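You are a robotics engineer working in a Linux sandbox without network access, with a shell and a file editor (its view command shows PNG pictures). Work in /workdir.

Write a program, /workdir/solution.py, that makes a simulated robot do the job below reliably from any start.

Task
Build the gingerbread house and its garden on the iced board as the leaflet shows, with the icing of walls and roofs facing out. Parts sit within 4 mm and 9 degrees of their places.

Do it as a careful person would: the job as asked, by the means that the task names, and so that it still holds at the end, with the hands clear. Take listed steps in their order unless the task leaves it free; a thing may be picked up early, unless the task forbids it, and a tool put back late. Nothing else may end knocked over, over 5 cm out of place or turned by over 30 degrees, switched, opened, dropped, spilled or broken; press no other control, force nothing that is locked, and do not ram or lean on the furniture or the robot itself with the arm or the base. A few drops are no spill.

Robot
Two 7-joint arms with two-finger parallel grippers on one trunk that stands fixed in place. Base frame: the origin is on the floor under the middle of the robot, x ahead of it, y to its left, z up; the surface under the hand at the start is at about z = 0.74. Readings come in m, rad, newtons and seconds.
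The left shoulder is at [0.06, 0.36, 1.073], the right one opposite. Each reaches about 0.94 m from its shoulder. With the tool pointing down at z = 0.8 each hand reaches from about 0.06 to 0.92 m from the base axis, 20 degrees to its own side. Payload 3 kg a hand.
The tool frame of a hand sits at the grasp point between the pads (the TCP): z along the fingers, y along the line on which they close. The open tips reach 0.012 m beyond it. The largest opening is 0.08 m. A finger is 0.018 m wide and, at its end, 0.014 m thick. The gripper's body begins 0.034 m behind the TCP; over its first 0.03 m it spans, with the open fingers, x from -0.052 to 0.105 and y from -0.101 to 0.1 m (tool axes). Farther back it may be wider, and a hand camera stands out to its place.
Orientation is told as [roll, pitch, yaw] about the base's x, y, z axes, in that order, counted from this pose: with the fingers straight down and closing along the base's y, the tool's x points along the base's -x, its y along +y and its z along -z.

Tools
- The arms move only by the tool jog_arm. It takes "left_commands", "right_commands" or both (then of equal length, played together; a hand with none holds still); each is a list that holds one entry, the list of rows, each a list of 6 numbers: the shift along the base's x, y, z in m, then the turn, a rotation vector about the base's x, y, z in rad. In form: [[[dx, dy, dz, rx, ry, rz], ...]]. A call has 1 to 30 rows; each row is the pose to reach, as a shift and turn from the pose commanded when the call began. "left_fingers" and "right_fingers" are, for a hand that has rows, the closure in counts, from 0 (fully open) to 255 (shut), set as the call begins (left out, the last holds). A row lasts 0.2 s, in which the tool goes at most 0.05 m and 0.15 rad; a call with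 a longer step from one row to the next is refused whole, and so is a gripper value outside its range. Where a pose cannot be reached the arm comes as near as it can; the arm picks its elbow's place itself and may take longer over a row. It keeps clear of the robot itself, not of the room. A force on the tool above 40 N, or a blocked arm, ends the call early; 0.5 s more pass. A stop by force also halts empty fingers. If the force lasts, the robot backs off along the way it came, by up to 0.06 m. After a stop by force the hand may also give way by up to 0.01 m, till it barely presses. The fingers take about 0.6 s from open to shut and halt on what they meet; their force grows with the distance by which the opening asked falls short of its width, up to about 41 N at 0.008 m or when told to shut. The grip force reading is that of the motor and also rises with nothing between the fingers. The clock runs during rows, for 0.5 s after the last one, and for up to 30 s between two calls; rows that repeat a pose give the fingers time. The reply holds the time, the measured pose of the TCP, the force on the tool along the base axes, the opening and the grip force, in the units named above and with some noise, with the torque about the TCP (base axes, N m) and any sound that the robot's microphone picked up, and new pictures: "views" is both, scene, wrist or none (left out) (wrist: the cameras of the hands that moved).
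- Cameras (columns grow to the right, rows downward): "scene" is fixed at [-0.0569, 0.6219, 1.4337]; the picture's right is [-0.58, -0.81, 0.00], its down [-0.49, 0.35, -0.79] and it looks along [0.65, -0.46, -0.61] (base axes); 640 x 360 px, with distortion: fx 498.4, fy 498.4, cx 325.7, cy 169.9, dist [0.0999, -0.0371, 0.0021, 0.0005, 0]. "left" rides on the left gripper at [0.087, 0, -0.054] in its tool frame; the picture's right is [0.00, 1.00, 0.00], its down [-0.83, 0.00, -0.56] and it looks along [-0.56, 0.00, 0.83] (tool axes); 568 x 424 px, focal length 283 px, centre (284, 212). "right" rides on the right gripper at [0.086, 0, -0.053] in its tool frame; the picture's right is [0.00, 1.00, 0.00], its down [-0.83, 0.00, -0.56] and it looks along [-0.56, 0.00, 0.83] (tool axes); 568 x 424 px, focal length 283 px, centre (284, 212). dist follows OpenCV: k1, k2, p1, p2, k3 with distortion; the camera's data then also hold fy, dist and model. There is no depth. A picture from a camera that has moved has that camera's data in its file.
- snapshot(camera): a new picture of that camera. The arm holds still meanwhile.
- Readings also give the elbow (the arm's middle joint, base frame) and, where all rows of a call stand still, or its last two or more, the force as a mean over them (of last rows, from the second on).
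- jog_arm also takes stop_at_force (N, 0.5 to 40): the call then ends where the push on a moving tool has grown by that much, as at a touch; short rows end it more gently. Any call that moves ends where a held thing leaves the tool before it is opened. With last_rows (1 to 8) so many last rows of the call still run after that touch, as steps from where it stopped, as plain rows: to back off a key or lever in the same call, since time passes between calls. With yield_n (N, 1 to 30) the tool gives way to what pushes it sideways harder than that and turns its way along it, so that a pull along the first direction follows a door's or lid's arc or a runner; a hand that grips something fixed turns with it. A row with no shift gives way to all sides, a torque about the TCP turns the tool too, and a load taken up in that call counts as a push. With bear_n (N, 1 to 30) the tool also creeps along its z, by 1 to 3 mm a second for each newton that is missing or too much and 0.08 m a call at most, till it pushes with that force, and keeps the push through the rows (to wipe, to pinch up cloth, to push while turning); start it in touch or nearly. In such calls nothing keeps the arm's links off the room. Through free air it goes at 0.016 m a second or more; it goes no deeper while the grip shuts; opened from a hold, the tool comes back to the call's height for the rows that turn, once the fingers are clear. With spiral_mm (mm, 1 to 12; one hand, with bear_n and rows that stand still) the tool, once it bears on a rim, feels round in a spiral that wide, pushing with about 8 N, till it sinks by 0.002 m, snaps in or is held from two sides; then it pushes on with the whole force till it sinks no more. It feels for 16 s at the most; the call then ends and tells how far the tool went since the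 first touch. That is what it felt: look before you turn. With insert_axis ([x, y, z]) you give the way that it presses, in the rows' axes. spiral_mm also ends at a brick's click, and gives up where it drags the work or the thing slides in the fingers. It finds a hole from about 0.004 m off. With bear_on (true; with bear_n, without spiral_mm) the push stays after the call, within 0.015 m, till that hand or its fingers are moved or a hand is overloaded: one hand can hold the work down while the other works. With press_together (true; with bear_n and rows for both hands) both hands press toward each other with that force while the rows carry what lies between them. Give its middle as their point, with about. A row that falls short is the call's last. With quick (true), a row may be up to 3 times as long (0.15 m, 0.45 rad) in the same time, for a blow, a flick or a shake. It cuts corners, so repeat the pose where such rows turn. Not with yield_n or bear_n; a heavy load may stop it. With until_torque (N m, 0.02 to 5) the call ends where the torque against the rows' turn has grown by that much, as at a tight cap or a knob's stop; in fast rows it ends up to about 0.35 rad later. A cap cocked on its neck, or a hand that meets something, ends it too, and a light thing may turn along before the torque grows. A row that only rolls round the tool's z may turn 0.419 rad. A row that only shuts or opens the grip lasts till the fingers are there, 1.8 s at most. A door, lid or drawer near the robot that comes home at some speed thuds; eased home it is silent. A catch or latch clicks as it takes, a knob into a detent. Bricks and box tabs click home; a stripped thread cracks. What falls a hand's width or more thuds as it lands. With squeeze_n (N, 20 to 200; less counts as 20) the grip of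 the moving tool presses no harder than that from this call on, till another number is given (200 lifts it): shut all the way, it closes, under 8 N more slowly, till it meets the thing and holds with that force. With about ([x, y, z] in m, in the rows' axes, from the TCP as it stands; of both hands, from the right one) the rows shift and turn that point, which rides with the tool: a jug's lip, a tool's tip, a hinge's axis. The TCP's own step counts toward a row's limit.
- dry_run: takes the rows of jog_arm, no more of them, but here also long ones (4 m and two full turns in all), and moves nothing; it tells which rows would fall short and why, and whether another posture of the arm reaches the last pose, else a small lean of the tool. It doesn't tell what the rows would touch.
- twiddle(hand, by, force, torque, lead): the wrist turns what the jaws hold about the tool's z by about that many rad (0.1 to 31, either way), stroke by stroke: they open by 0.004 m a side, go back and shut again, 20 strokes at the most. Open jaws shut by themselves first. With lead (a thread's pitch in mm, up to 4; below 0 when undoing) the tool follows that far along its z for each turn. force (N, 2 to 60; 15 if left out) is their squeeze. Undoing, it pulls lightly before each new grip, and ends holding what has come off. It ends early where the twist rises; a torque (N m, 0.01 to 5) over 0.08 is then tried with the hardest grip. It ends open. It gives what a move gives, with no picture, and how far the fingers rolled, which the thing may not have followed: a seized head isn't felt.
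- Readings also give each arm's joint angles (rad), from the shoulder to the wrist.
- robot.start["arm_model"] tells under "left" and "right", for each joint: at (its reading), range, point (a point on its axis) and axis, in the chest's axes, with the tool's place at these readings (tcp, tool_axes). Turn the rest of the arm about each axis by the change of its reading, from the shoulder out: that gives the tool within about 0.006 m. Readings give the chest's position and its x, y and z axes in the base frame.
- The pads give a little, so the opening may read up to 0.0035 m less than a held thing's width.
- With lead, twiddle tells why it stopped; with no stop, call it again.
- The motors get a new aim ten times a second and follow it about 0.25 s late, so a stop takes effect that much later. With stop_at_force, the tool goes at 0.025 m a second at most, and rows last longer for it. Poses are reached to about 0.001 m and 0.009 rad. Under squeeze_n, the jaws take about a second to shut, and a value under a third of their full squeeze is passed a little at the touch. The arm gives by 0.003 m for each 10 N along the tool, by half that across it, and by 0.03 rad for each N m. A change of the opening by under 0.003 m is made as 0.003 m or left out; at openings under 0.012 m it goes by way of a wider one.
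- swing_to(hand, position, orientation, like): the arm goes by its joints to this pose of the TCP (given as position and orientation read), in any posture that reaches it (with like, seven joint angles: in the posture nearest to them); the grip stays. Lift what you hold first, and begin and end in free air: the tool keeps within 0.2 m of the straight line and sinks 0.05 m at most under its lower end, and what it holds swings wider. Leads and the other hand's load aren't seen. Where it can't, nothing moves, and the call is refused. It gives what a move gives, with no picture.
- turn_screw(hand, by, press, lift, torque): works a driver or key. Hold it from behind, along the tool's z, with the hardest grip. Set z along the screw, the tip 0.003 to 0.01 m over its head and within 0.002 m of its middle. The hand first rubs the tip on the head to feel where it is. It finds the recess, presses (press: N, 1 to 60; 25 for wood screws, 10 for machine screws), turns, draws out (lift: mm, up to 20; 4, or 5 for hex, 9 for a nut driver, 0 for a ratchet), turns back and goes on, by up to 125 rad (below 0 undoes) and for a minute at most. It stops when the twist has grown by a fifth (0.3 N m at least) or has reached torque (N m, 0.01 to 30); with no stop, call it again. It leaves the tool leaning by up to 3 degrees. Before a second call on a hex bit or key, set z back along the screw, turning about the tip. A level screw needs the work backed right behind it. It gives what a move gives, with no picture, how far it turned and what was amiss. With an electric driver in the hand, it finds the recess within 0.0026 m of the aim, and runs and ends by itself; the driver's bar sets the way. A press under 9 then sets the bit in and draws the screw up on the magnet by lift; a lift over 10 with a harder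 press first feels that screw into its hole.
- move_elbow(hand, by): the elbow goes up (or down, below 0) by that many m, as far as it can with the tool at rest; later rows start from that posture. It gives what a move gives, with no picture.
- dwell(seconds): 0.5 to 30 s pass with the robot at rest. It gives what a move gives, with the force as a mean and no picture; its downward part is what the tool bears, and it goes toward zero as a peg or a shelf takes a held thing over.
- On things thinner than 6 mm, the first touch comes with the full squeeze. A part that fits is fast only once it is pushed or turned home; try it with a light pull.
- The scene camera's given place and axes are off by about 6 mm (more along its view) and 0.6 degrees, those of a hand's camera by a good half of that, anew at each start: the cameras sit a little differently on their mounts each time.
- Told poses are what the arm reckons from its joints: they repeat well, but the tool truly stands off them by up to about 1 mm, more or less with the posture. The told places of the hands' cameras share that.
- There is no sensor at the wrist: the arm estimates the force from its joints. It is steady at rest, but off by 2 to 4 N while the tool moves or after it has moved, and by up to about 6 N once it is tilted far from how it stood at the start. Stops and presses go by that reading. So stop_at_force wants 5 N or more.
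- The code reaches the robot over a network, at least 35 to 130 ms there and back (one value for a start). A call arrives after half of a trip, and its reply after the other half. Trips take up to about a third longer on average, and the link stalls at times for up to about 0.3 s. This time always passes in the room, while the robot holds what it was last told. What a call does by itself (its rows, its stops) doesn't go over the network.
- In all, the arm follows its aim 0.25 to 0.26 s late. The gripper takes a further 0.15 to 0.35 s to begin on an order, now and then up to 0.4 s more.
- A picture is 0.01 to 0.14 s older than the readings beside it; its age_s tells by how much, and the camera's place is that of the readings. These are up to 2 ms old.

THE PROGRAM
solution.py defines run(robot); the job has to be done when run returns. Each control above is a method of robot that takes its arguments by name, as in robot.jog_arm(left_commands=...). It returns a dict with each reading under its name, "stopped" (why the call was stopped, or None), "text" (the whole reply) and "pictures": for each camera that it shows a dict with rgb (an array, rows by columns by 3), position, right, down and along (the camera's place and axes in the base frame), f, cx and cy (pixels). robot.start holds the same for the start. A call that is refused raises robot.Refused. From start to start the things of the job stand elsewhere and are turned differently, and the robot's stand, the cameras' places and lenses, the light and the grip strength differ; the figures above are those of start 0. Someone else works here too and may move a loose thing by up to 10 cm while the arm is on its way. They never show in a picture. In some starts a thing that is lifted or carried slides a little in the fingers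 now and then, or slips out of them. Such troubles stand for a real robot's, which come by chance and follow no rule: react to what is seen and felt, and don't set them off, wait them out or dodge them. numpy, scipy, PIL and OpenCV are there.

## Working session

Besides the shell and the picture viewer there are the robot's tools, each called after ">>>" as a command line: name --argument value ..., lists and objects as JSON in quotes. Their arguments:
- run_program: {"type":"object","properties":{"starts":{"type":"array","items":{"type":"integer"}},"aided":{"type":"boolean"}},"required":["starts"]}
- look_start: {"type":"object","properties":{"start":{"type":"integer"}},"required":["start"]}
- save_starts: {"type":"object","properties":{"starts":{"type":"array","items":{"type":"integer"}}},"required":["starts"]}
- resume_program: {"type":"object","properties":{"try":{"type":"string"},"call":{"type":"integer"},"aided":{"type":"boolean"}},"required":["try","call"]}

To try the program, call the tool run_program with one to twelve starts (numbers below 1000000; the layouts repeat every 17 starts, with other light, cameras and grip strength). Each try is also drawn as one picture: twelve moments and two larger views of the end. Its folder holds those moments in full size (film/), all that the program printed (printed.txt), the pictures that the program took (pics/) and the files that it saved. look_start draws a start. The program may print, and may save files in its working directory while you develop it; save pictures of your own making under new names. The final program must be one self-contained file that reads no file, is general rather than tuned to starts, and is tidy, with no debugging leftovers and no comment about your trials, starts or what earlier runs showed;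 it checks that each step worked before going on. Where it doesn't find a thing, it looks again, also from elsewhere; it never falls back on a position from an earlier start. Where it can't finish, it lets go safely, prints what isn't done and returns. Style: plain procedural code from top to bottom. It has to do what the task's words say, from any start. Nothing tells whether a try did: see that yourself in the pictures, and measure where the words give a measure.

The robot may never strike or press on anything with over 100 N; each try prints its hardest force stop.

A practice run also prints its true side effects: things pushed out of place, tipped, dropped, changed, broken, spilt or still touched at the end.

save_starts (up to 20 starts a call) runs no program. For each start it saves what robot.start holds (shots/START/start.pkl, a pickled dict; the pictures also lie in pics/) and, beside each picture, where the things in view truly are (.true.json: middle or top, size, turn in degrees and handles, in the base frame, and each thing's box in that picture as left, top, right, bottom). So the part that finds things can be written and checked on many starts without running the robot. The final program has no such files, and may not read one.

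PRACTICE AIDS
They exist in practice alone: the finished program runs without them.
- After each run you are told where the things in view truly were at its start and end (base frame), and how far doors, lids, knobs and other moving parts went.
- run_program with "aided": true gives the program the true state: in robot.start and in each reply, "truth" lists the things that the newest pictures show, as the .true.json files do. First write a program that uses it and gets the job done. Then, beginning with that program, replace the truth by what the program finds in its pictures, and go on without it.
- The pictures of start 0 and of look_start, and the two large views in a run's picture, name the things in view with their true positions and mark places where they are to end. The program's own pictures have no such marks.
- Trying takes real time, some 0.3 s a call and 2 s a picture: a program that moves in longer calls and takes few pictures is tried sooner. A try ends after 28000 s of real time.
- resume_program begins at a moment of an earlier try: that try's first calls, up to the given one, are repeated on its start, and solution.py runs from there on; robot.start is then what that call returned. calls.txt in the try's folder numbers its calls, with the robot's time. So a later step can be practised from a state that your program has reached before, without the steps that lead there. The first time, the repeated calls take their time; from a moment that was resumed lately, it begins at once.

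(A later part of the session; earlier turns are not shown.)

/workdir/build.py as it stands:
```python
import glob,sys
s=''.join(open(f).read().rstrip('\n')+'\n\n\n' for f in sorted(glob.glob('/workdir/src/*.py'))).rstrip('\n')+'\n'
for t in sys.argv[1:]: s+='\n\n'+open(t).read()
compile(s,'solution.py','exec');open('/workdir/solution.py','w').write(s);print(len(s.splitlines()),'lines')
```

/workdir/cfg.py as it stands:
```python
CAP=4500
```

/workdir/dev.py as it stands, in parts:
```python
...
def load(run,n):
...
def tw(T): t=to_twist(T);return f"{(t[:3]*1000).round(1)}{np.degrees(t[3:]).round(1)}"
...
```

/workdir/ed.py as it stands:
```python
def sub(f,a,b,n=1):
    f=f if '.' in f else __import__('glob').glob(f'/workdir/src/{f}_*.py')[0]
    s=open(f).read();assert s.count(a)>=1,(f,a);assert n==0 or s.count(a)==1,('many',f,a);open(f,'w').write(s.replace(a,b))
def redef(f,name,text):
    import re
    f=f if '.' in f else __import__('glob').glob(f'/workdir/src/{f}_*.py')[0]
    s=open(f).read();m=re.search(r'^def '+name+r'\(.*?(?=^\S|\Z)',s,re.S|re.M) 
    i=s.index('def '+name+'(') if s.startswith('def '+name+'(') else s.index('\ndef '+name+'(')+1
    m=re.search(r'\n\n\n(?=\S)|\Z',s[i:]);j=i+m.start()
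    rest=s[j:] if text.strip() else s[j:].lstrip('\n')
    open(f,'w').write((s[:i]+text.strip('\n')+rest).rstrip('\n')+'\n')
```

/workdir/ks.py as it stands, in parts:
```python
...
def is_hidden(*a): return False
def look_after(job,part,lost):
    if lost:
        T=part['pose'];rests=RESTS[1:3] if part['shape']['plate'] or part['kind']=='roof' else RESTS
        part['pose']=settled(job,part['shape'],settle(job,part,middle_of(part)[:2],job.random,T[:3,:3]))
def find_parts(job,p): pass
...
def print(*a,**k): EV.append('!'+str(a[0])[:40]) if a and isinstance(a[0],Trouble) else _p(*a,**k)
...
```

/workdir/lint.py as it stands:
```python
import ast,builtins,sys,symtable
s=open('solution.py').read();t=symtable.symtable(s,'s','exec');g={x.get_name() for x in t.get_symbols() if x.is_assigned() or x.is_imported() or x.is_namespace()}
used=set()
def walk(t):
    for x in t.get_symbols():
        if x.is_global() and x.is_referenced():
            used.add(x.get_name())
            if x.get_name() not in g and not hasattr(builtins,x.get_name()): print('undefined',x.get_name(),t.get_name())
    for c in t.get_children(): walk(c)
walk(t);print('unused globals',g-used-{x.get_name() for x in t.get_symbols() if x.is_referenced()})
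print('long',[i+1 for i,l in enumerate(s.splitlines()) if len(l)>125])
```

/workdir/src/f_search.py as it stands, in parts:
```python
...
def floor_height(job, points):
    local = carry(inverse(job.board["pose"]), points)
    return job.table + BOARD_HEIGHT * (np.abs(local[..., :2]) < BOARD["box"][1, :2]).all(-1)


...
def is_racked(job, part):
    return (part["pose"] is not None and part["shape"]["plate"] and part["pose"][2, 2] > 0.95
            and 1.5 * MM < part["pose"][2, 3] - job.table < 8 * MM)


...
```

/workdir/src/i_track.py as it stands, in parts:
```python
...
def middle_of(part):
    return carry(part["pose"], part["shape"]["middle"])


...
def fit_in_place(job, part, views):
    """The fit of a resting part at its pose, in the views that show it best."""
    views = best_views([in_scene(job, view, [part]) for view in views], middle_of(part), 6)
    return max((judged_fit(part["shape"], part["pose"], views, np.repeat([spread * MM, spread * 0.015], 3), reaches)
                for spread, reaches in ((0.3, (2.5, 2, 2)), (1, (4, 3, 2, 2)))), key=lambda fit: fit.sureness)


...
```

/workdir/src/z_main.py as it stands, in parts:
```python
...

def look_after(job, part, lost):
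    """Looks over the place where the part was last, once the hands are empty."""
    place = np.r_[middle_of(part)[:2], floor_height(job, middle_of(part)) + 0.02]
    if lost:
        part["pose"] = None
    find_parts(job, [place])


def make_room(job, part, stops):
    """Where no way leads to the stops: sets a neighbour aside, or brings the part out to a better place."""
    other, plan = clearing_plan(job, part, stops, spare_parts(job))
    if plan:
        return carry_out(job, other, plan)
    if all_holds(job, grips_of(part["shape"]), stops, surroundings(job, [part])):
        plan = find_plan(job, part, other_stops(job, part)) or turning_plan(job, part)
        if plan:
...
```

```bash
cd /workdir && head -12 runs/027_start139/log.txt | cut -c1-220; grep -n "fence" runs/027_start139/log.txt | cut -c1-170 | head -20; echo; for r in runs/02[357]_start*; do echo "$r stops=$(sed -n '/STEP door/,/STEP left roof/p' $r/log.txt | grep -c STOP) $(sed -n '/STEP door/,/STEP left roof/p' $r/log.txt | grep -B1 'PLACED door' | tail -2 | sed 's/.*goal//; s/.*MOVED from//; s/.*stay//' | tr '\n' '|' | cut -c1-150)"; done
```

```text
[35 57s]   CALIB 0.82 1s [718.7  -0.4 760.9][-0.  -0.1  0.1] [('[-1.6  3.2  4.9][-0.1  0.2 -0.3]', array([-0.3,  0.7, -0.4]), array([ 0.3,  0. , -1.2])), ('[ 2.3 -3.3  5. ][ 0.2  0.1 -0.1]', array([ 0.3, -0.7,  0.4]), ar
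[71 118s]     search roof s0.47 [778.5 249.3 748.5][ -4.4   1.5 -90.4]
[71 118s]     search fence s0.55 [ 654.8 -510.7  743.6][ -31.6  114.6 -106.3]
[71 118s]     search chimney s0.38 [ 619.8 -549.5  749.3][-53.4 -91.9  92.8]
[71 118s]   TABLE 36s missing ['roof', 'chimney'] 2
[71 118s]   CALIB 0.75 3s [719.4  -0.6 760.8][ 0.  0. -0.] [('[-0.9  2.2  4.8][-0.2  0.1 -0.2]', array([-0.1,  0.4, -0.2]), array([ 0.4, -0.3, -0.6])), ('[ 2.6 -4.   3.8][-0. -0. -0.]', array([ 0.3, -0.3, -0.3]), array([
[71 118s]     search chimney s0.50 [917.  287.  738.4][-0.9 -0.1 93.9]
[71 118s]   TABLE 3s missing ['chimney'] 1
[100 212s]   NEAR [0.92 0.29 0.76] 3s missing [] 0
[100 212s] STEP left wall
[100 212s] PLAN side wall 3s l w6 p[10  0 73] z[ 0.    0.26 -0.97] c0.7 g5.3 s0.0 > l w6 p[10  0 73] z[ 0.26 -0.   -0.97] c0.8 g8.0 s0.0 GOAL
[107 239s]   watch 1s ('[ 688.5 -242.7  901.5][ 18.4 139.6  97.7]', False)
3:[71 118s]     search fence s0.55 [ 654.8 -510.7  743.6][ -31.6  114.6 -106.3]
269:[961 1670s] STEP left fence
270:[961 1670s] PLAN fence 2s r w6 p[ 0  0 28] z[-0. -0. -1.] c0.3 g8.0 s0.0 > r w6 p[ 0  0 28] z[-0.  0. -1.] c0.3 g6.6 s0.0 GOAL
280:[998 1730s]   PLACED fence s0.94 n346 stay/1 [ 0.7 -0.1 -0.1][-0.  -0.   0.1] TRUE[0.8 0.6 1.2] yaw-90.0 tilt0
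281:[998 1730s] STEP right fence
282:[998 1730s] PLAN fence 2s r w74 p[  0 -10   9] z[-0.13  0.22 -0.97] c4.0 g0.9 s0.0 > MEET l w74 p[ 0 12 27] z[-0.15 -0.94 -0.31] c6.3 g0.8 s1.0[0.69 0.25 0.89]
283:[1007 1749s] TROUBLE the fence is not seen where it was s0.00 n243
284:[1036 1807s]   REVIEW fence lost s0.00
285:[1036 1807s]     search fence None
286:[1036 1807s]     search fence None
287:[1036 1807s]   NEAR [ 0.66 -0.53  0.76] 1s missing ['fence'] 0
289:[1072 1867s] STEP right fence
290:[1072 1867s] PLAN fence 2s r w6 p[ 0  0 28] z[ 0.  0. -1.] c0.3 g8.0 s0.0 > r w6 p[ 0  0 28] z[-0.  0. -1.] c0.3 g6.4 s0.0 GOAL
297:[1098 1916s]   PLACED fence s0.83 n354 stay/2 [ 0.1  0.3 -0.1][-0.  -0.  -0.2] TRUE[-0.4  0.2  1.2] yaw-90.0 tilt0
315:[1123 1963s] END left fence [ 0.7 -0.1 -0.1][-0.  -0.   0.1]
316:[1123 1963s] END right fence [ 0.1  0.3 -0.1][-0.  -0.  -0.2]

runs/023_start120 stops=2  [0.2 0.2 0.1][0.  0.1 0.1]  TRUE[-0.1  0.9  1.4] yaw-145.0 tilt0|/2 [0.2 0.3 0. ][0.  0.  0.1] TRUE[-0.   0.8  0.5] yaw-145.0 tilt0|
runs/023_start123 stops=0  [0.1 0.5 1.1][-0.2  0.1 -0.1]  TRUE[0.6 0.9 0.4] yaw35.0 tilt1|/2 [-0.   0.5  0.1][-0.   0.2 -0.1] TRUE[ 0.6 -0.1  1.4] yaw35.0 tilt0|
runs/023_start125 stops=0  [ 0.6 -0.4  0.9][-0.1 -0.1  0.1]  TRUE[0.3 0.6 0.1] yaw35.0 tilt0|/2 [0.2 0.  0. ][0.1 0.1 0.1] TRUE[-0.3  0.2  1. ] yaw35.0 tilt0|
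runs/023_start127 stops=2 
runs/023_start129 stops=0  [-0.1  0.3  1.2][-0.5  0.5 -0.1]  TRUE[-0.4 -0.2  2.5] yaw-145.0 tilt0| 0.58/2 [0.9 1.2 0. ][0.  0.  0.2] TRUE[-1.3 -0.9  0.6] yaw-145.0 tilt0|
runs/023_start130 stops=0  [ 0.7 -0.3  2.9][ 0.1 -0.2 -0.3]  TRUE[ 0.2 -0.  -0.8] yaw35.0 tilt1| 0.67/4 [-0.1 -1.1  0.1][ 0.   0.2 -0.1] TRUE[0.9 0.7 1.9] yaw35.0 tilt0|
runs/025_start127 stops=0  [ 0.3 -0.1  0.9][-0.  0. -0.]  TRUE[-0.1  0.2  0.9] yaw35.0 tilt0|/2 [ 0.4 -0.1  0. ][-0.  0. -0.] TRUE[-0.2  0.2  0.8] yaw35.0 tilt0|
runs/025_start131 stops=0  [0.1 0.4 1.4][0. 0. 0.]  TRUE[-0.2 -1.2  0.6] yaw35.0 tilt0|/2 [ 0.1  0.7 -0. ][-0.  -0.1  0. ] TRUE[-0.1 -1.5  1. ] yaw35.0 tilt0|
runs/025_start132 stops=0  [-0.5 -0.1  0.9][-0.1  0.  -0.2]  TRUE[-0.5 -0.1  0.2] yaw35.0 tilt0|/2 [-0.6 -0.2  0. ][ 0.   0.1 -0.2] TRUE[-0.4 -0.   1.1] yaw35.0 tilt0|
runs/025_start133 stops=27  [ 1.1 -1.   3.1][0.  0.1 0.1]  TRUE[ 0.3  0.1 -1.3] yaw35.0 tilt1| 0.64/2 [ 0.1 -0.5  0. ][-0.   0.   1.3] TRUE[ 0.3 -0.5  1.8] yaw35.0 tilt0|
runs/025_start135 stops=0  [0.7 0.3 2.7][ 0.1 -0.1  0. ]  TRUE[-1.   0.6 -2.3] yaw35.0 tilt1| 0.59/2 [-0.4 -0.3  0. ][ 0.1 -0.  -0.1] TRUE[-1.   1.2  0.5] yaw35.0 tilt0|
runs/025_start136 stops=0  [-0.  -0.3  0.7][0.  0.2 0.1]  TRUE[ 0.1  0.7 -0.3] yaw35.0 tilt0|/2 [ 0.1 -0.1  0.1][-0.   0.1  0.1] TRUE[0.  0.5 0.4] yaw35.0 tilt0|
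runs/027_start138 stops=0  [ 0.4 -0.1  0.3][-0.  -0.  -0.1]  TRUE[0.3 0.4 1.1] yaw35.0 tilt0|/2 [0.5 0.1 0.1][ 0.1  0.2 -0.1] TRUE[0.2 0.1 1.3] yaw35.0 tilt0|
runs/027_start139 stops=16  [ 0.3 -0.2  1.6][ 0.2 -0.3  0.1]  TRUE[ 1.5 -0.2  0.7] yaw35.0 tilt0| 0.60/5 [-0.2  0.2 -0. ][-0.  -0.  -0.1] TRUE[ 0.9 -0.6  1.3] yaw35.0 tilt1|
runs/027_start141 stops=4  [-0.9 -0.8  1.2][-0.2  0.2 -0.1]  TRUE[ 1.   0.5 -0.5] yaw35.0 tilt1|/2 [-0.9 -0.7  0.2][-0.   0.3 -0.1] TRUE[0.8 0.5 0.5] yaw35.0 tilt0|
runs/027_start143 stops=0  [ 0.5 -0.4  3.1][ 0.2 -0.4  0.1]  TRUE[ 0.2  0.2 -3.1] yaw35.0 tilt2| 0.57/2 [ 0.1 -0.5  0. ][-0.1  0.   0.6] TRUE[-0.5 -0.7 -0. ] yaw35.0 tilt0|
runs/027_start145 stops=0  [ 0.2 -0.   0.9][-0.3  0.1  0.2]  TRUE[ 0.5  0.6 -0.1] yaw35.0 tilt1|/2 [0.3 0.1 0.2][0.1 0.3 0.2] TRUE[0.3 0.5 0.7] yaw35.0 tilt0|
runs/027_start151 stops=0  [0.1 0.2 1.2][-0.2  0.   0. ]  TRUE[ 0.6 -0.1 -0.3] yaw35.0 tilt0|/2 [-0.1 -0.1  0.1][-0.1  0.3  0. ] TRUE[0.7 0.2 0.8] yaw35.0 tilt0|
```

```bash
cd /workdir && cat src/i_track.py; sed -n '/^def judged_fit/,/^def tracked_fit/p' src/f_search.py
```

```text
# ---------------------------------------------------------------------------------------------------
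# Keeping track of the parts
# ---------------------------------------------------------------------------------------------------

SEATED = 3 * MM, 6 * DEG          # how near its place a part has to be seen
WIDE_LOOKS = [(0.04, 0.33, 0, 45, 0.38), (-0.08, 0.36, 0, 80, 0.33), (0.05, 0.38, 75, 48, 0.35),
              (0.17, 0.33, 10, 80, 0.3), (0.07, 0.33, -75, 48, 0.36)]
WIDER_LOOKS = [(-0.1, 0.12, -20, 75, 0.3), (0.15, 0.12, -30, 65, 0.3), (0.1, 0.55, 40, 60, 0.33),
               (-0.1, 0.55, 40, 75, 0.33), (-0.02, 0.3, 130, 60, 0.3)]


def middle_of(part):
    return carry(part["pose"], part["shape"]["middle"])


def missing_parts(job):
    return [part for part in job.parts if part["pose"] is None]


def parts_near(job, point, radius):
    return [part for part in resting_parts(job)
            if np.linalg.norm(middle_of(part) - point) < radius + part["shape"]["radius"]]


def nearest_twin(shape, pose, goal):
    """Of all poses that serve as the goal, the one that is turned most like the pose."""
    if is_round(shape):
        relative = inverse(goal) @ pose
        return goal @ turn(z=np.arctan2(relative[1, 0] - relative[0, 1], relative[0, 0] + relative[1, 1]))
    return min((goal @ twin for twin in shape["twins"]), key=lambda twin: gap_between(twin, pose)[1])


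def misfit(shape, pose, goal):
    """How far a part's middle is from where it should be, and by what angle the part is turned."""
    centre = shift(*shape["middle"])
    return gap_between(pose @ centre, nearest_twin(shape, pose, goal) @ centre)


def part_in_place(job, step):
    for part in resting_parts(job):
        if part["kind"] == step["kind"]:
            distance, angle = misfit(part["shape"], part["pose"], job.board["pose"] @ step["pose"])
            if distance < SEATED[0] and angle < SEATED[1]:
                return part
    return None


def is_built_on(job, part):
    """Whether the part is in its place with another one on it. That one hides it, and would show if it had moved."""
    names = {step["name"] for step in STEPS if step["kind"] == part["kind"] and part_in_place(job, step) is part}
    return any(names & set(step["rests_on"]) and part_in_place(job, step) for step in STEPS)


def on_board(job, view):
    """The view with its camera set right by the board's edges, and the sag: how that moves the hand's tool."""
    spread = np.repeat([0.5 * MM, 0.001], 3)
    seen = fit_pose(BOARD, job.board["pose"], [in_scene(job, view, [job.board])], spread, (4, 3, 2, 2), view["camera"])[0]
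    change, tool = job.board["pose"] @ inverse(seen), view["told_tool"][:3, 3]
    return dict(view, camera=change @ view["camera"], sag=carry(change, tool) - tool)


def look_around(job, point, looks=((-70, 42), (0, 80), (15, 42), (90, 50)), distance=0.24):
    """Views of a point from several sides, by the free hands."""
    views = []
    for hand in [hand for hand in HANDS if not job.held[hand]]:
        if not job.held[OTHER[hand]]:
            park(job, OTHER[hand])
        views += [look_at(job, hand, point, SIDE[hand] * heading * DEG, dip * DEG, distance) for heading, dip in looks]
    return [on_board(job, view) for view in views if view]


def look_over_table(job, looks):
    """Views of the table on both sides of the board."""
    views = []
    for hand in [hand for hand in HANDS if not job.held[hand]]:
        for ahead, out, heading, dip, distance in looks:
            target = np.r_[job.board["pose"][:2, 3] + (ahead, SIDE[hand] * out), job.table + 0.02]
            views.append(look_at(job, hand, target, SIDE[hand] * heading * DEG, dip * DEG, distance))
        park(job, hand)
    return [view for view in views if view]


def fit_in_place(job, part, views):
    """The fit of a resting part at its pose, in the views that show it best."""
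    views = best_views([in_scene(job, view, [part]) for view in views], middle_of(part), 6)
    return max((judged_fit(part["shape"], part["pose"], views, np.repeat([spread * MM, spread * 0.015], 3), reaches)
                for spread, reaches in ((0.3, (2.5, 2, 2)), (1, (4, 3, 2, 2)))), key=lambda fit: fit.sureness)


def glance_over(job, views, doubt=0.12):
    """Notes the places of nearby parts that these views speak against, for a closer look."""
    for part in resting_parts(job):
        close = [view for view in views if np.linalg.norm(view["camera"][:3, 3] - middle_of(part)) < 0.36]
        fit = close and not is_built_on(job, part) and fit_in_place(job, part, close)
        if fit and fit.sureness < doubt and fit.evidence > 60:
            job.doubts += [middle_of(part)] * all(np.linalg.norm(middle_of(part) - place) > 0.08 for place in job.doubts)


def review(job, part, views, doubt):
    """Checks a resting part in views from all round. It gets a new pose if it has moved, and none if it is gone."""
    shape, pose, stayed = part["shape"], part["pose"], fit_in_place(job, part, views)
    same = misfit(shape, stayed.pose, pose)[0] < 1.5 * MM
    if stayed.sureness > CERTAIN and same or stayed.evidence < 40:
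        return
    starts = [stayed.pose] + [pose @ turn(x=angle * DEG) for angle in (-12, 12) if shape["plate"]]
    moved = max((refit(job, shape, start, stayed.views, [part]) for start in starts), key=lambda fit: fit.merit)
    moved = best_nearby(job, shape, moved, [part])
    if moved.sureness > max(SURE, stayed.sureness + 0.2) and moved.evidence > 0.7 * stayed.evidence:
        part["pose"] = settled(job, shape, moved.pose)
    elif stayed.sureness > SURE and not same:
        part["pose"] = settled(job, shape, stayed.pose)
    elif stayed.sureness < doubt:
        part["pose"] = None


def search_near(job, point, views):
    """Looks for missing parts around a point, in views of it, and checks the other parts there."""
    hints = []
    for doubt, needed in ((0.1, SURE), (0.25, LIKELY)):
        for part in sorted(parts_near(job, point, 0.15), key=lambda each: -middle_of(each)[2]):
            if not is_built_on(job, part):
                review(job, part, views, doubt)
        hints = search_missing(job, views, point, np.array([0.16, 0.16, 0.16]), needed)
    return hints


def find_parts(job, places=()):
    """Looks at the places, and then farther afield, till no part is missing."""
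    places, looks = list(places), [WIDE_LOOKS, WIDER_LOOKS]
    for _ in range(10):
        if places:
            place = places.pop(0)
            hints = search_near(job, place, look_around(job, place))
            places += [hint for hint in hints if np.linalg.norm(hint - place) > 0.05][:1]
        elif looks and missing_parts(job):
            job.overview += look_over_table(job, looks.pop(0))
            places = search_table(job)
        if not missing_parts(job):
            break
    job.overview = []


def search_table(job):
    return search_missing(job, job.overview, job.board["pose"][:3, 3] + (0.03, 0, 0), np.array([0.3, 0.7, 0.1]), SURE)


def survey(job):
    """Finds the board, the leaflet, the racks and all parts. The plates in the racks help to calibrate the cameras."""
    close = find_board(job)
    wide = look_over_table(job, WIDE_LOOKS)
    job.leaflet.update(pose=find_leaflet(job, close + wide[::len(WIDE_LOOKS)]), margin=3 * MM)
    job.overview = wide + close[::3]
    search_table(job)
    job.fixtures += racks_under(job, job.parts)
    calibrate(job, close + wide, [job.board] + [part for part in job.parts if is_racked(job, part)], (4, 3, 3, 2, 2, 2))
    for part in resting_parts(job):
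        part["pose"] = settled(job, part["shape"], part["pose"])
    if missing_parts(job):
        find_parts(job, search_table(job))
    job.fixtures[2:] = racks_under(job, job.parts)
    job.overview = []
def judged_fit(shape, pose, views, spread, reaches, credit=0.7, **options):
    """A fit, with how sure it is by edges and colours, and its merit against other fits in the same views."""
    pose, share, evidence = fit_pose(shape, pose, views, spread, reaches, **options)
    score, seen = colour_score(shape, pose[None], views, 600, credit)
    colour = step_up(score[0] / (seen[0] + 0.01), -0.4, 0.3)
    return SimpleNamespace(pose=pose, sureness=share * colour, colour=colour, views=views, evidence=evidence,
                           merit=share * colour * max(score[0], 0.01) * shape["surface"][:, 6].sum())


def tracked_fit(job, shape, pose, views, spread, about, tries):
```

```bash
cd /workdir && sed -n '/^def refit/,$p' src/f_search.py; grep -h "    search" runs/02[357]_start*/log.txt | awk -F'[][ ]+' '$2<110' | cut -c1-100
```

```text
def refit(job, shape, pose, views, without=()):
    """Fits a resting part from a rough pose. A fit counts for little where the part has no room, or is barely in sight."""
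    fit = judged_fit(shape, pose, views, np.repeat([6 * MM, 0.12], 3), (7, 7, 5, 4, 3, 2, 2, 2), credit=0.2)
    trust = (1 - 0.8 * step_up(intrusion(job, shape, fit.pose, without), 0.02, 0.1)) * step_up(fit.evidence, 10, 70)
    fit.sureness, fit.merit = fit.sureness * trust, fit.merit * trust
    return fit


def best_nearby(job, shape, fit, without=()):
    """The fit, or a better one just beside it: a line of icing may have passed for an edge."""
    nudges = [shift(x=x * MM, z=z * MM) for x, z in ((10, 0), (-10, 0), (0, 10), (0, -10))
              if fit.sureness < CERTAIN and shape["radius"] > 25 * MM]
    return max([fit] + [refit(job, shape, fit.pose @ nudge, fit.views, without) for nudge in nudges],
               key=lambda each: each.merit)


def icing_forward(shape, pose, views):
    """Evidence that a plate's icing lies on its -y face (above 0) or on its other face (below 0)."""
    solid = shape["solids"][0]
    grid = np.stack(np.meshgrid(*[np.arange(solid["low"][k], solid["high"][k], 1.3 * MM) for k in range(3)]), -1)[0]
    grid = grid[outline_distance(solid, grid) < -2.5 * MM]
    evidence = 0
    for view in views:
        to_eye = unit(carry(inverse(pose), view["camera"][:3, 3]) - shape["middle"])
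        index, visible = pixel_index(view, carry(pose, grid * (1, -np.sign(to_eye[1]), 1)))
        if visible.sum() > 50 and abs(to_eye[1]) > 0.3:
            blue = view["image"][index][visible, 2] + 8
            iced = np.mean(blue > 1.8 * np.median(blue))
            evidence -= to_eye[1] * visible.mean() * np.clip(iced / 0.03 - 1, -1, 1)
    return evidence


def search(job, shape, views, middle, span):
    """The best fit of the shape in a box on the table, or None if its colour is not there."""
    cloud = colour_cloud(job, shape["colour"], views, middle, span)
    if len(cloud) < 2:
        return None
    poses = scatter(job, shape, cloud, int(np.clip(12 * len(cloud), 3000, 16000)))
    poses = distinct(shape, poses, colour_score(shape, poses, views, 36)[0], 50, 12 * MM)
    poses = distinct(shape, *climb(job, shape, poses, views), 6, 8 * MM)
    fits = [refit(job, shape, pose, best_views(views, carry(pose, shape["middle"]), 6)) for pose in poses]
    best = max(fits, key=lambda fit: fit.sureness * fit.merit)
    centre = shift(*shape["middle"])
    flipped = climb(job, shape, np.array([best.pose @ centre @ flip @ inverse(centre) for flip in FLIPS]), best.views)[0]
    fits = [best] + [refit(job, shape, pose, best.views) for pose in (best.pose, *flipped)]
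    return best_nearby(job, shape, max(fits, key=lambda fit: fit.merit))


def likeliest_part(job, part, fit):
    """Among the missing parts that look alike, the one that fits best where this one was found, with its fit."""
    best = part, fit
    for rival in job.parts:
        shape = rival["shape"]
        if (rival["pose"] is None and shape is not part["shape"] and shape["colour"] == part["shape"]["colour"]
                and 0.7 < shape["radius"] / part["shape"]["radius"] < 1.45):
            starts = np.array([fit.pose, fit.pose @ shift(*part["shape"]["middle"] - shape["middle"])])
            for start in (fit.pose, *climb(job, shape, starts, fit.views)[0]):
                other = refit(job, shape, start, fit.views)
                if other.merit > best[1].merit:
                    best = rival, other
    return best


def search_missing(job, views, middle, span, needed):
    """Looks for the parts without a pose, the large ones first. Gives the places of finds that were not sure enough."""
    hints, seen = [], None
    for part in sorted(job.parts, key=lambda each: -each["shape"]["surface"][:, 6].sum()):
        while part["pose"] is None:
            seen = seen or [in_scene(job, view) for view in views]
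            fit = search(job, part["shape"], seen, middle, span)
            if fit is None or fit.sureness < needed:
                hints += [carry(fit.pose, part["shape"]["middle"])] if fit and fit.sureness > 0.1 else []
                break
            found, fit = likeliest_part(job, part, fit)
            turned = found["shape"]["plate"] and icing_forward(found["shape"], fit.pose, seen) < 0
            found["pose"] = settled(job, found["shape"], fit.pose) @ turn(z=np.pi * turned)
            seen = None
    return hints


def is_racked(job, part):
    return (part["pose"] is not None and part["shape"]["plate"] and part["pose"][2, 2] > 0.95
            and 1.5 * MM < part["pose"][2, 3] - job.table < 8 * MM)


def racks_under(job, parts):
    """The racks: one runs under each row of upright plates that stand a little above the table."""
    racked = [part for part in parts if is_racked(job, part)]
    racks = []
    for part in sorted(racked, key=lambda each: -each["shape"]["box"][1, 0]):
        pose = shift(*part["pose"][:2, 3], job.table) @ turn(z=heading_of(part["pose"]))
        row = [other for other in racked if (np.abs(carry(inverse(pose), other["pose"][:3, 3])[:2]) < (0.17, 0.01)).all()]
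        if among(part, row):
            ends = np.concatenate([carry(inverse(pose) @ other["pose"], other["shape"]["corners"])[:, 0] for other in row])
            racks.append(dict(shape=rack_shape(ends.min() / MM - 6, ends.max() / MM + 6), pose=pose))
            racked = [other for other in racked if not among(other, row)]
    return racks
[71 123s]     search roof s0.50 [ 727.8 -151.1  750.3][ 2.8  3.3 89.6]
[71 123s]     search side wall s0.59 [730.8 343.4 742.4][  0.1  -0.2 -90.3]
[71 123s]     search ridge s0.54 [553.2 591.6 744.2][ -30.6  114.2 -108. ]
[71 123s]     search fence s0.53 [660.5 324.3 778.8][ 124.9 -124.1    2.4]
[71 123s]     search fence s0.48 [572.3 558.8 741.9][-84.4 -22.4  23.6]
[71 123s]     search chimney s0.30 [521.9 548.3 749. ][-15.9  82.6  12.6]
[71 117s]     search fence s0.55 [662.4 -69.9 749.1][  3.8  -5.6 -89.9]
[71 117s]     search chimney s0.26 [537.3 531.4 740. ][-11.3  -1.4 148.6]
[68 108s]     search door s0.51 [ 538.5 -359.5  742.3][ -0.7   2.6 -99. ]
[68 108s]     search door s0.59 [ 537.2 -360.9  742.8][ -4.3   1.8 -94.5]
[68 100s]     search fence s0.56 [ 562.5 -219.7  742.8][-2.9 -3.5 90.3]
[68 100s]     search chimney s0.48 [ 468.7 -669.   818.6][ 15.4 -12.8  92. ]
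[68 100s]     search door s0.60 [ 491.2 -411.3  743.1][ -0.9  -0.6 -89.7]
[72 125s]     search side wall s0.29 [ 850.9 -187.4  820.8][126.1 127.6   3.6]
[72 125s]     search fence s0.38 [ 773.6 -175.7  754.9][-14.9  14.2 -89.3]
[72 125s]     search fence s0.42 [ 775.9 -175.3  750.6][-10.9  10.6 -89.8]
[72 125s]     search chimney s0.29 [ 778.4 -139.9  764.4][ 70.9  54.8 -44.8]
[68 104s]     search door s0.55 [ 538.1 -362.   741.7][ -4.1   0.2 -98.4]
[68 104s]     search tall fir foot s0.53 [705.2 532.  737.6][ -0.7  -1.5 -88.1]
[68 104s]     search short fir foot s0.56 [630.2 535.  765.9][  1.   -0.1 -89.4]
[70 106s]     search door s0.51 [ 540.5 -311.2  743.2][ -0.1   0.5 -89.2]
[70 106s]     search door s0.49 [ 540.2 -310.6  743.4][ -0.1   0.5 -89.1]
[69 114s]     search door s0.55 [ 538.8 -361.   743.3][ -2.9  -1.3 -89.1]
[70 107s]     search chimney s0.41 [ 512.3 -599.8  808.9][ 11.4  17.2 -88.1]
[70 107s]     search red gumdrop s0.59 [ 489.7 -358.2  744.9][-86.3   1.9 -10.4]
[71 118s]     search roof s0.47 [778.5 249.3 748.5][ -4.4   1.5 -90.4]
[71 118s]     search fence s0.55 [ 654.8 -510.7  743.6][ -31.6  114.6 -106.3]
[71 118s]     search chimney s0.38 [ 619.8 -549.5  749.3][-53.4 -91.9  92.8]
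[71 118s]     search chimney s0.50 [917.  287.  738.4][-0.9 -0.1 93.9]
[68 106s]     search ridge s0.57 [615.6 245.  743. ][-5.  -4.8 89.7]
[71 117s]     search door s0.58 [ 640.5 -309.8  743.4][ -0.6   0.4 -89. ]
[70 122s]     search side wall s0.58 [780.9 442.4 743.4][ -0.4  -0.4 -90.2]
[70 122s]     search chimney s0.50 [614.1 592.5 740. ][  -0.    -1.2 -109.1]
[71 116s]     search side wall s0.44 [779.9 345.1 744.1][-0.2  0.2 89.5]
[71 116s]     search door gable s0.54 [854.5 344.5 744. ][  0.5  -0.  -90.2]
[71 116s]     search ridge s0.37 [780.  341.9 818.1][-125.8 -125.     3.4]
[71 116s]     search fence s0.38 [783.2 347.5 781.5][ 72.4  66.1 -64.9]
[71 116s]     search fence s0.38 [783.2 310.4 781.2][-72.   65.3  65.6]
[71 116s]     search chimney s0.57 [884.5 220.3 739.7][-1.6 -4.2 87.8]
[71 116s]     search door s0.55 [ 639.4 -308.3  742.9][ 0.7  0.1 91.4]
[71 116s]     search red gumdrop s0.54 [739.  399.3 739.5][ -4.5  -4.2 -62.7]
```

```bash
cd /workdir && cat dev.py | head -40; cat > t65.py <<'EOF'
exec(open('/workdir/dev.py').read())
import sys,os
for run in sys.argv[1:]:
    name=lambda p:os.path.basename(p)[1:-4]
    job,_,d=load(run,name(sorted(glob.glob(f'runs/{run}/d*_plan.pkl'))[0]))
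    j2,vs,_=load(run,name([p for p in sorted(glob.glob(f'runs/{run}/d*_table.pkl')) if int(name(p)[:4])<=d['calls']][-1]))
    out=[]
    for p in job.parts:
        if p['pose'] is not None and not is_racked(job,p):
            f=fit_in_place(job,p,vs);up=p['pose'][2,2]>.9 or p['kind']=='roof'
            out.append(f"{p['kind'][:5]}{'' if up and not p['shape']['plate'] else '!!'} {f.sureness:.2f}")
    print(run,*out,flush=True)
EOF
export OMP_NUM_THREADS=1 OPENBLAS_NUM_THREADS=1; python build.py >/dev/null; timeout 550 python t65.py $(ls runs | grep -E '^02[357]_')
```

```text
import glob,pickle,time,json
for f in sorted(glob.glob('/workdir/src/*.py')): exec(compile(open(f).read(),f,'exec'))
np.set_printoptions(suppress=True,linewidth=170,precision=3)
def mk(pic,bal=np.ones(3),M=np.eye(4)): return with_known(make_view(pic,bal),[])
def ld(f): return pickle.load(open(f,'rb'))
def truthpose(t):
    n=t['name'].replace('gingerbread ','');c=np.array(t['centre']);y=t['yaw']*DEG
    if n=='roof': return n,shift(c[0],c[1],0.743)@turn(z=y+90*DEG)@turn(x=-90*DEG)@shift(z=-0.031)
    if n=='gumdrop': return 'red gumdrop',shift(c[0],c[1],0.74)
    return n,shift(c[0],c[1],t['foot_top_z'][0])@turn(z=y)
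def overlay(v,items,k=3,crop=None,creases=False,pad=25):
    im=cv2.resize(np.clip(v['image'],0,255).astype(np.uint8),None,fx=k,fy=k,interpolation=cv2.INTER_CUBIC);al=[]
    for sh,T in items:
        e=visible_edges(sh,T,v,creases);px=project(v,carry(T,e['rows'][:,:3]));al.append(px)
        for p,o in zip(px,e['outline']): cv2.circle(im,tuple(np.round((p+0.5)*k-0.5).astype(int)),0 if k<3 else 1,(0,255,255) if o else (255,255,0),-1)
    if crop and sum(map(len,al)):
        al=np.vstack(al);a=np.maximum(al.min(0)-pad,0).astype(int)*k;b=(al.max(0)+pad).astype(int)*k;im=im[a[1]:b[1],a[0]:b[0]]
    return im[::-1,::-1]
def sheet(ims,name,W=1700):
    rows=[];cur=[];w=0
    for im in ims:
        if cur and w+im.shape[1]>W: rows.append(cur);cur=[];w=0
        cur.append(im);w+=im.shape[1]
    rows.append(cur);out=np.zeros((sum(max(i.shape[0] for i in r) for r in rows),max(sum(i.shape[1] for i in r) for r in rows),3),np.uint8);y=0
    for r in rows:
        x=0
        for im in r: out[y:y+im.shape[0],x:x+im.shape[1]]=im;x+=im.shape[1]
        y+=max(i.shape[0] for i in r)
    cv2.imwrite(f'/workdir/pics/{name}.png',out[...,::-1])
ML=from_twist(np.array([2.1,-1.8,3.9,-1.4,1.2,-0.6])/1000);MR=from_twist(np.array([1.1,-4.9,6.4,-3.7,2.4,1.3])/1000)
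def v9(n,h):
    d=ld(f'runs/009_start59/{n}.pkl');return mk(d['pic'],[1/1.06,1,1/.965] if h=='l' else [1,1,1],ML if h=='l' else MR),d
def tool(r,h): return frame(Rotation.from_euler('xyz',r[h+'_orientation']).as_matrix()@np.diag([-1.,1,-1]),r[h+'_position'])
def truths(s):
    out=[]
    for f in glob.glob(f'/workdir/shots/{s%17}/pics/*.true.json'):
        for t in json.load(open(f))['things']:
            if not any(t['name']==o['name'] and t['centre']==o['centre'] for o in out): out.append(t)
    return out
def survey(s):
023_start120 roof 0.93 roof 0.79 chimn 0.63 red g 0.84 red g 0.91 yello 0.87 yello 0.88
023_start123 roof 0.94 roof 0.87 chimn 0.62 red g 0.93 red g 0.95 yello 0.98 yello 0.95
023_start125 roof 0.95 roof 0.92 chimn 0.75 red g 0.98 red g 0.95 yello 0.93 yello 0.95
023_start127 roof 0.97 roof 0.94 chimn 0.79 red g 0.97 red g 0.96 yello 0.96 yello 0.93
023_start129 roof 0.97 roof 0.87 chimn 0.62 red g 0.94 red g 0.90 yello 0.90 yello 0.91
023_start130 roof 0.95 roof 0.98 chimn 0.69 red g 0.96 red g 0.85 yello 0.78 yello 0.94
025_start127 roof 0.82 roof 0.92 chimn 0.78 red g 0.98 red g!! 0.61 yello 0.94 yello 0.92
025_start131 roof 0.97 roof 0.92 chimn 0.70 red g 0.96 red g 0.81 yello 0.96 yello 0.80
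025_start132 roof 0.93 roof 0.81 chimn 0.59 red g 0.90 red g 0.95 yello 0.93 yello 0.85
025_start133 roof 0.73 roof 0.91 chimn 0.78 red g 0.92 red g 0.93 yello 0.79 yello 0.79
025_start135 roof 0.94 roof 0.93 chimn 0.72 red g 0.97 red g 0.91 yello 0.93 yello 0.97
025_start136 roof 0.92 roof 0.94 chimn 0.77 red g 0.97 red g 0.96 yello 0.97 yello 0.95 fence!! 0.72
027_start138 roof 0.94 roof 0.90 chimn 0.78 red g 0.96 red g!! 0.62 yello 0.98 yello 0.92
027_start139 roof 0.96 roof 0.91 chimn 0.49 red g 0.98 red g 0.96 yello 0.93 yello 0.84 fence!! 0.94
027_start141 side !! 0.67 windo!! 0.69 roof 0.94 roof 0.85 chimn 0.60 red g 0.83 red g 0.76 yello 0.87 yello 0.77
027_start143 roof 0.92 roof 0.82 chimn 0.79 red g 0.79 red g 0.81 yello 0.76 yello 0.88 fence!! 0.67
027_start145 roof 0.95 roof 0.92 chimn 0.69 red g 0.94 red g 0.94 yello 0.98 yello 0.89
027_start151 roof 0.94 roof 0.93 chimn 0.78 red g 0.95 red g 0.92 yello 0.94 yello 0.95
```

```bash
cd /workdir && cat > t66.py <<'EOF'
exec(open('/workdir/dev.py').read())
import sys,os
for run in sys.argv[1:]:
    name=lambda p:os.path.basename(p)[1:-4]
    job,_,d=load(run,name(sorted(glob.glob(f'runs/{run}/d*_plan.pkl'))[0]))
    print(run,'table',round(job.table,4),len(job.fixtures)-2,'racks',[(p['kind'],tw(p['pose'])) for p in job.parts if p['pose'] is not None and p['shape']['plate'] and not is_racked(job,p)])
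    print('   z',[round((p['pose'][2,3]-job.table)*1e3,1) for p in job.parts if p['shape']['plate']])
EOF
python t66.py 025_start136 027_start141 027_start143 027_start139 | sed 's/np.float64//g'; grep -n "def settled" -A 22 src/f_search.py
```

```text
025_start136 table 0.7398 7 racks [('fence', '[ 611.3 -280.5  739.8][ -0.   -0.  -89.9]')]
   z [(4.0), (4.0), (4.0), (4.0), (4.0), (4.0), (4.0), (4.0), (4.0), (4.0), (4.0), (0.0)]
027_start141 table 0.7396 7 racks [('side wall', '[ 682.9 -244.5  739.6][  0.   -0.  -90.3]'), ('window gable', '[ 758.4 -247.2  739.6][  0.   -0.  -90.6]')]
   z [(4.0), (0.0), (0.0), (4.0), (4.0), (4.0), (4.0), (4.0), (4.0), (4.0), (4.0), (4.0)]
027_start143 table 0.7402 7 racks [('fence', '[ 710.5 -119.5  748.2][  0.  -0. -90.]')]
   z [(4.0), (4.0), (4.0), (4.0), (4.0), (4.0), (4.0), (4.0), (4.0), (4.0), (4.0), (8.1)]
027_start139 table 0.7388 7 racks [('fence', '[ 654.8 -510.7  741.8][ -30.1  110.  -110. ]')]
   z [(4.0), (4.0), (4.0), (4.0), (4.0), (4.0), (4.0), (4.0), (4.0), (4.0), (3.0), (4.0)]
168:def settled(job, shape, pose):
169-    """The pose of a resting part, set level and onto the floor under it where it is nearly so."""
170-    middle = carry(pose, shape["middle"])
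171-    axis = np.abs(pose[2, :3]).argmax()
172-    level = turn(*np.cross(pose[:3, axis] * np.sign(pose[2, axis]), UP))
173-    level = shift(*middle) @ level @ shift(*-middle) @ pose
174-    if np.linalg.norm(carry(level, shape["corners"]) - carry(pose, shape["corners"]), axis=1).max() > 2.5 * MM:
175-        return pose
176-    floors = job.table + np.array([0, BOARD_HEIGHT - SLOT_DEPTH, BOARD_HEIGHT] + [RACK_FLOOR] * shape["plate"])
177-    fall = min(floors - lowest_corner(shape, level[None])[0], key=abs)
178-    return shifted(level, fall * UP * (abs(fall) < 2 * MM))
179-
180-
181-def intrusion(job, shape, pose, without):
182-    """The share of the shape's skin that would lie inside the table or inside other things."""
183-    skin, middle = carry(pose, shape["skin"][::2]), carry(pose, shape["middle"])
184-    inside = skin[:, 2] < job.table - 2.5 * MM
185-    for thing in standing_things(job):
186-        reach = shape["radius"] + thing["shape"]["radius"]
187-        if not among(thing, without) and np.linalg.norm(middle_of(thing) - middle) < reach:
188-            inside |= distance_from(thing["shape"], thing["pose"], skin) < -2 * MM
189-    return inside.mean()
190-
```

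```bash
cd /workdir && cat > e19.py <<'EOF'
from ed import *
redef('z','look_after','')
sub('i','''def search_table(job):''','''def look_after(job, part, lost):
    """Looks over the place where the part was last, once the hands are empty."""
    place = np.r_[middle_of(part)[:2], floor_height(job, middle_of(part)) + 0.02]
    if lost:
        part["pose"] = None
    find_parts(job, [place])


def is_laid_out(job, part):
    """Whether the part seems to stand in a rack if it is a plate, and else to rest the right way up."""
    shape = part["shape"]
    return is_racked(job, part) if shape["plate"] else part["pose"][2, :3] @ shape["rests"][0][2, :3] > 0.95


def search_table(job):''')
sub('i','''    """Finds the board, the leaflet, the racks and all parts. The plates in the racks help to calibrate the cameras."""''',
'''    """Finds the board, the leaflet, the racks and all parts. The plates in the racks help to calibrate the cameras.

    A part that seems to rest oddly from afar is looked for anew from close by."""''')
sub('i','''        find_parts(job, search_table(job))
''','''        find_parts(job, search_table(job))
    for part in job.parts:
        if part["pose"] is not None and not is_laid_out(job, part):
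            look_after(job, part, True)
''')
EOF
python e19.py && python build.py && python lint.py && export OMP_NUM_THREADS=1 OPENBLAS_NUM_THREADS=1 && (NODROP=1 timeout 450 python ks.py 0 16 chimney > o1.txt 2>&1 & timeout 450 python ks.py 100 114 chimney > o2.txt 2>&1; wait; cut -c1-200 o1.txt o2.txt); python build.py cfg.py tail_log.py
```

```text
2858 lines
unused globals {'run'}
long []
0 124 OK   chimney [215 345  -2] t0 l27>put(g8) 3s
1 36 OK   chimney [280 300  -2] t0 l36>rough(g8) setdown l27>put(g8) 8s
2 124 OK   chimney [215 345  -2] t0 l27>put(g8) 2s
3 124 OK   chimney [215 345  -2] t0 l27>put(g8) 2s
4 126 OK   chimney [-50 184  -2] t0 l23>put(g8) 2s
5 122 OK   chimney [197 288  -2] t0 tall fir tip:l6>rest(g8) l27>put(g8) 7s
6 36 OK   chimney [280 300  -2] t0 l36>rough(g8) setdown l27>put(g8) 8s
7 134 OK   chimney [165 122  -2] t0 l27>put(g5) 1s
8 126 OK   chimney [-50 184  -2] t0 l23>put(g8) 2s
9 36 OK   chimney [280 300  -2] t0 l36>rough(g8) setdown l27>put(g8) 8s
10 126 OK   chimney [-50 184  -2] t0 l23>put(g8) 2s
11 9 OK   chimney [-108  394   -2] t0 l23>put(g8) 2s
12 122 OK   chimney [197 288  -2] t0 tall fir tip:l6>rest(g8) l27>put(g8) 7s
13 124 OK   chimney [215 345  -2] t0 l27>put(g8) 2s
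14 9 OK   chimney [-108  394   -2] t0 l23>put(g8) 2s
15 134 OK   chimney [165 122  -2] t0 l27>put(g5) 1s
100 126 OK   chimney [27 91 16] t0 l26>meet(g8) r27>put 16s
101 22 OK   chimney [170 244  -2] t0 l26>meet(g8) r23>put 4s
102 36 OK   chimney [168  92  -2] t0 l28>rough(g4) setdown l23>put(g8) 9s
103 104 OK   chimney [243 194  84] t20 l27>rough(g5) setdown l26>meet(g4) r27>put 10s
104 126 OK   chimney [-11  64  74] t36 l23>put(g6) 1s
105 14 OK   chimney [101   1 133] t34 l23>put(g7) 2s
106 104 OK   chimney [286 284  -2] t0 tall fir tip:l6>rest(g8) l22>meet(g3) r23>put 153s
107 9 OK   chimney [-37 259  -3] t17 l22>meet(g2) r23>rest l23>put(g8) 33s
108 0 FAIL chimney [171  39   2] t15 STUCK 72s
109 104 OK   chimney [ 79   9 134] t37 r23>put(g4) 3s
110 104 OK   chimney [188 143  -1] t8 l26>meet(g7) r23>put 4s
111 36 OK   chimney [243 228  82] t32 l35>rough(g6) setdown l23>put(g8) 22s
112 9 OK   chimney [-1 83 11] t8 l41>rough(g4) setdown l26>meet(g4) r27>put 13s
113 14 OK   chimney [182 124  -2] t0 l23>put(g8) 2s
2965 lines
```

```bash
cd /workdir && sed -n 1,38p src/h_corner.py; sed -n '/STEP chimney/,/STEP tall fir foot/p' runs/027_start138/log.txt | cut -c1-180 | head -20
```

```text
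# ---------------------------------------------------------------------------------------------------
# Getting at a part that lies in a corner, or leans on something
# ---------------------------------------------------------------------------------------------------

def leaning_tools(job, count, lean):
    """Random rotations of the tool, with the fingers down but for a lean of about that much."""
    tools = np.tile(np.eye(4), (count, 1, 1))
    leans = Rotation.from_rotvec(job.random.normal(0, lean, (count, 3)) * (1, 1, 0))
    headings = Rotation.from_euler("z", job.random.uniform(0, 2 * np.pi, (count, 1)))
    tools[:, :3, :3] = (leans * headings).as_matrix() @ FINGERS_DOWN
    return tools


def rough_grip(job, part, points, tool):
    """The grip of the tool once it is centred on the part's points and clear of the floor, if that would hold."""
    for count in range(3):
        local = carry(inverse(tool), points)
        inset = pad_inset(local)
        if np.sum(inset > 2 * MM) < 4:
            return None
        low, high = local[inset > 0, 1].min(), local[inset > 0, 1].max()
        tool = tool @ shift(y=(low + high) / 2)
        tips = carry(tool, box_corners(hand_boxes(high - low + SPARE)[[0, 3]]))
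        lack = (floor_height(job, tips) + 1.5 * MM - tips[:, 2]).max()
        if lack <= 0 or count == 2:
            break
        tool = shifted(tool, (lack + 0.1 * MM) * UP)
    width, grip = high - low, inverse(part["pose"]) @ tool
    slope = max(reach[inset > -2 * MM].max() - reach[inset > 2 * MM].max() for reach in (local[:, 1], -local[:, 1]))
    one, other = [local[(inset > 0) & (np.abs(local[:, 1] - end) < 0.7 * MM), ::2] for end in (low, high)]
    slant = np.linalg.norm(one[:, None] - other, axis=2).min() / max(width, MM)
    if 5 * MM < width < 74 * MM and slope < 2.3 * MM and slant < 0.45 and only_pads_touch(part["shape"], grip, width):
        lever = np.linalg.norm(carry(inverse(grip), part["shape"]["middle"])[::2])
        shallow = max(one[:, 1].min(), other[:, 1].min(), 4 * MM) - 4 * MM
        return SimpleNamespace(grip=grip, width=width, cost=3 * slant + 400 * slope + 25 * lever + 250 * shallow)
    return None


[332 584s] STEP chimney
[332 584s] PLAN chimney 1s None
[332 584s]   try without ['tall fir tip'] False
[332 584s]   try without ['tall fir tip', 'tall fir foot'] False
[332 584s]   try without ['tall fir tip', 'tall fir foot', 'fence'] False
[332 584s] PLAN chimney 1s None
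[332 584s] TURN chimney 0s None
[332 584s] ROUGH chimney 2s l w37 p[-1  0 40] z[ 0.26 -0.15 -0.95] c1.3 g8.0 s0.0
[338 603s]   grip s0.93 c1.0 n150 MOVED from 0.66/2 [ 1.5 -1.1 -0.9][ 0.6 -0.4  1.1]  TRUE[-1.1  2.1  2.2] yaw-15.0 tilt0
[341 609s]   opening 0.0355 w36.8 4.9 F [-1.0, 0.2, 2.0]
[342 611s] SETDOWN left
[378 679s]     search chimney s0.59 [523.2 329.3 738.7][   0.4    0.3 -124.7]
[378 679s]   NEAR [0.52 0.33 0.76] 1s missing [] 0
[378 679s] STEP chimney
[378 679s] PLAN chimney 1s l w27 p[ 0 -1 34] z[-0.21  0.15 -0.97] c0.1 g8.0 s0.0 > l w27 p[ 0 -1 34] z[-0.26 -0.   -0.97] c0.2 g8.0 s0.0 GOAL
[387 706s]   watch 1s ('[ 857.3  -98.1 1001.1][  98.  -106.7 -101.5]', False)
[388 706s]   grip s0.66 c0.8 n145 MOVED from 0.58/5 [ 0.6 -0.5 -0.3][-0.4 -1.  -0.5]  TRUE[0.9 0.1 1.6] yaw-125.0 tilt0
[392 713s]   opening 0.0272 w27.4 5.2 F [-0.3, 0.1, -0.3]
[398 721s]   held s0.71 n183 stay/5 ch [ 0.1 -0.1  0.2][-0. -0.  0.] goal [-0.4  0.1 35.2][-0.   0.2 -0.1]  TRUE[0.1 0.  0.7] yaw-90.0 tilt1
[401 724s]   held s0.59 n147 MOVED from 0.50/5 ch [ 1.4 -0.1  2.1][-0.3 -1.5  0.1] goal [ 0.5 -0.  17.7][-0.3 -1.3  0. ]  TRUE[0.1 0.  1.2] yaw-90.0 tilt1
```

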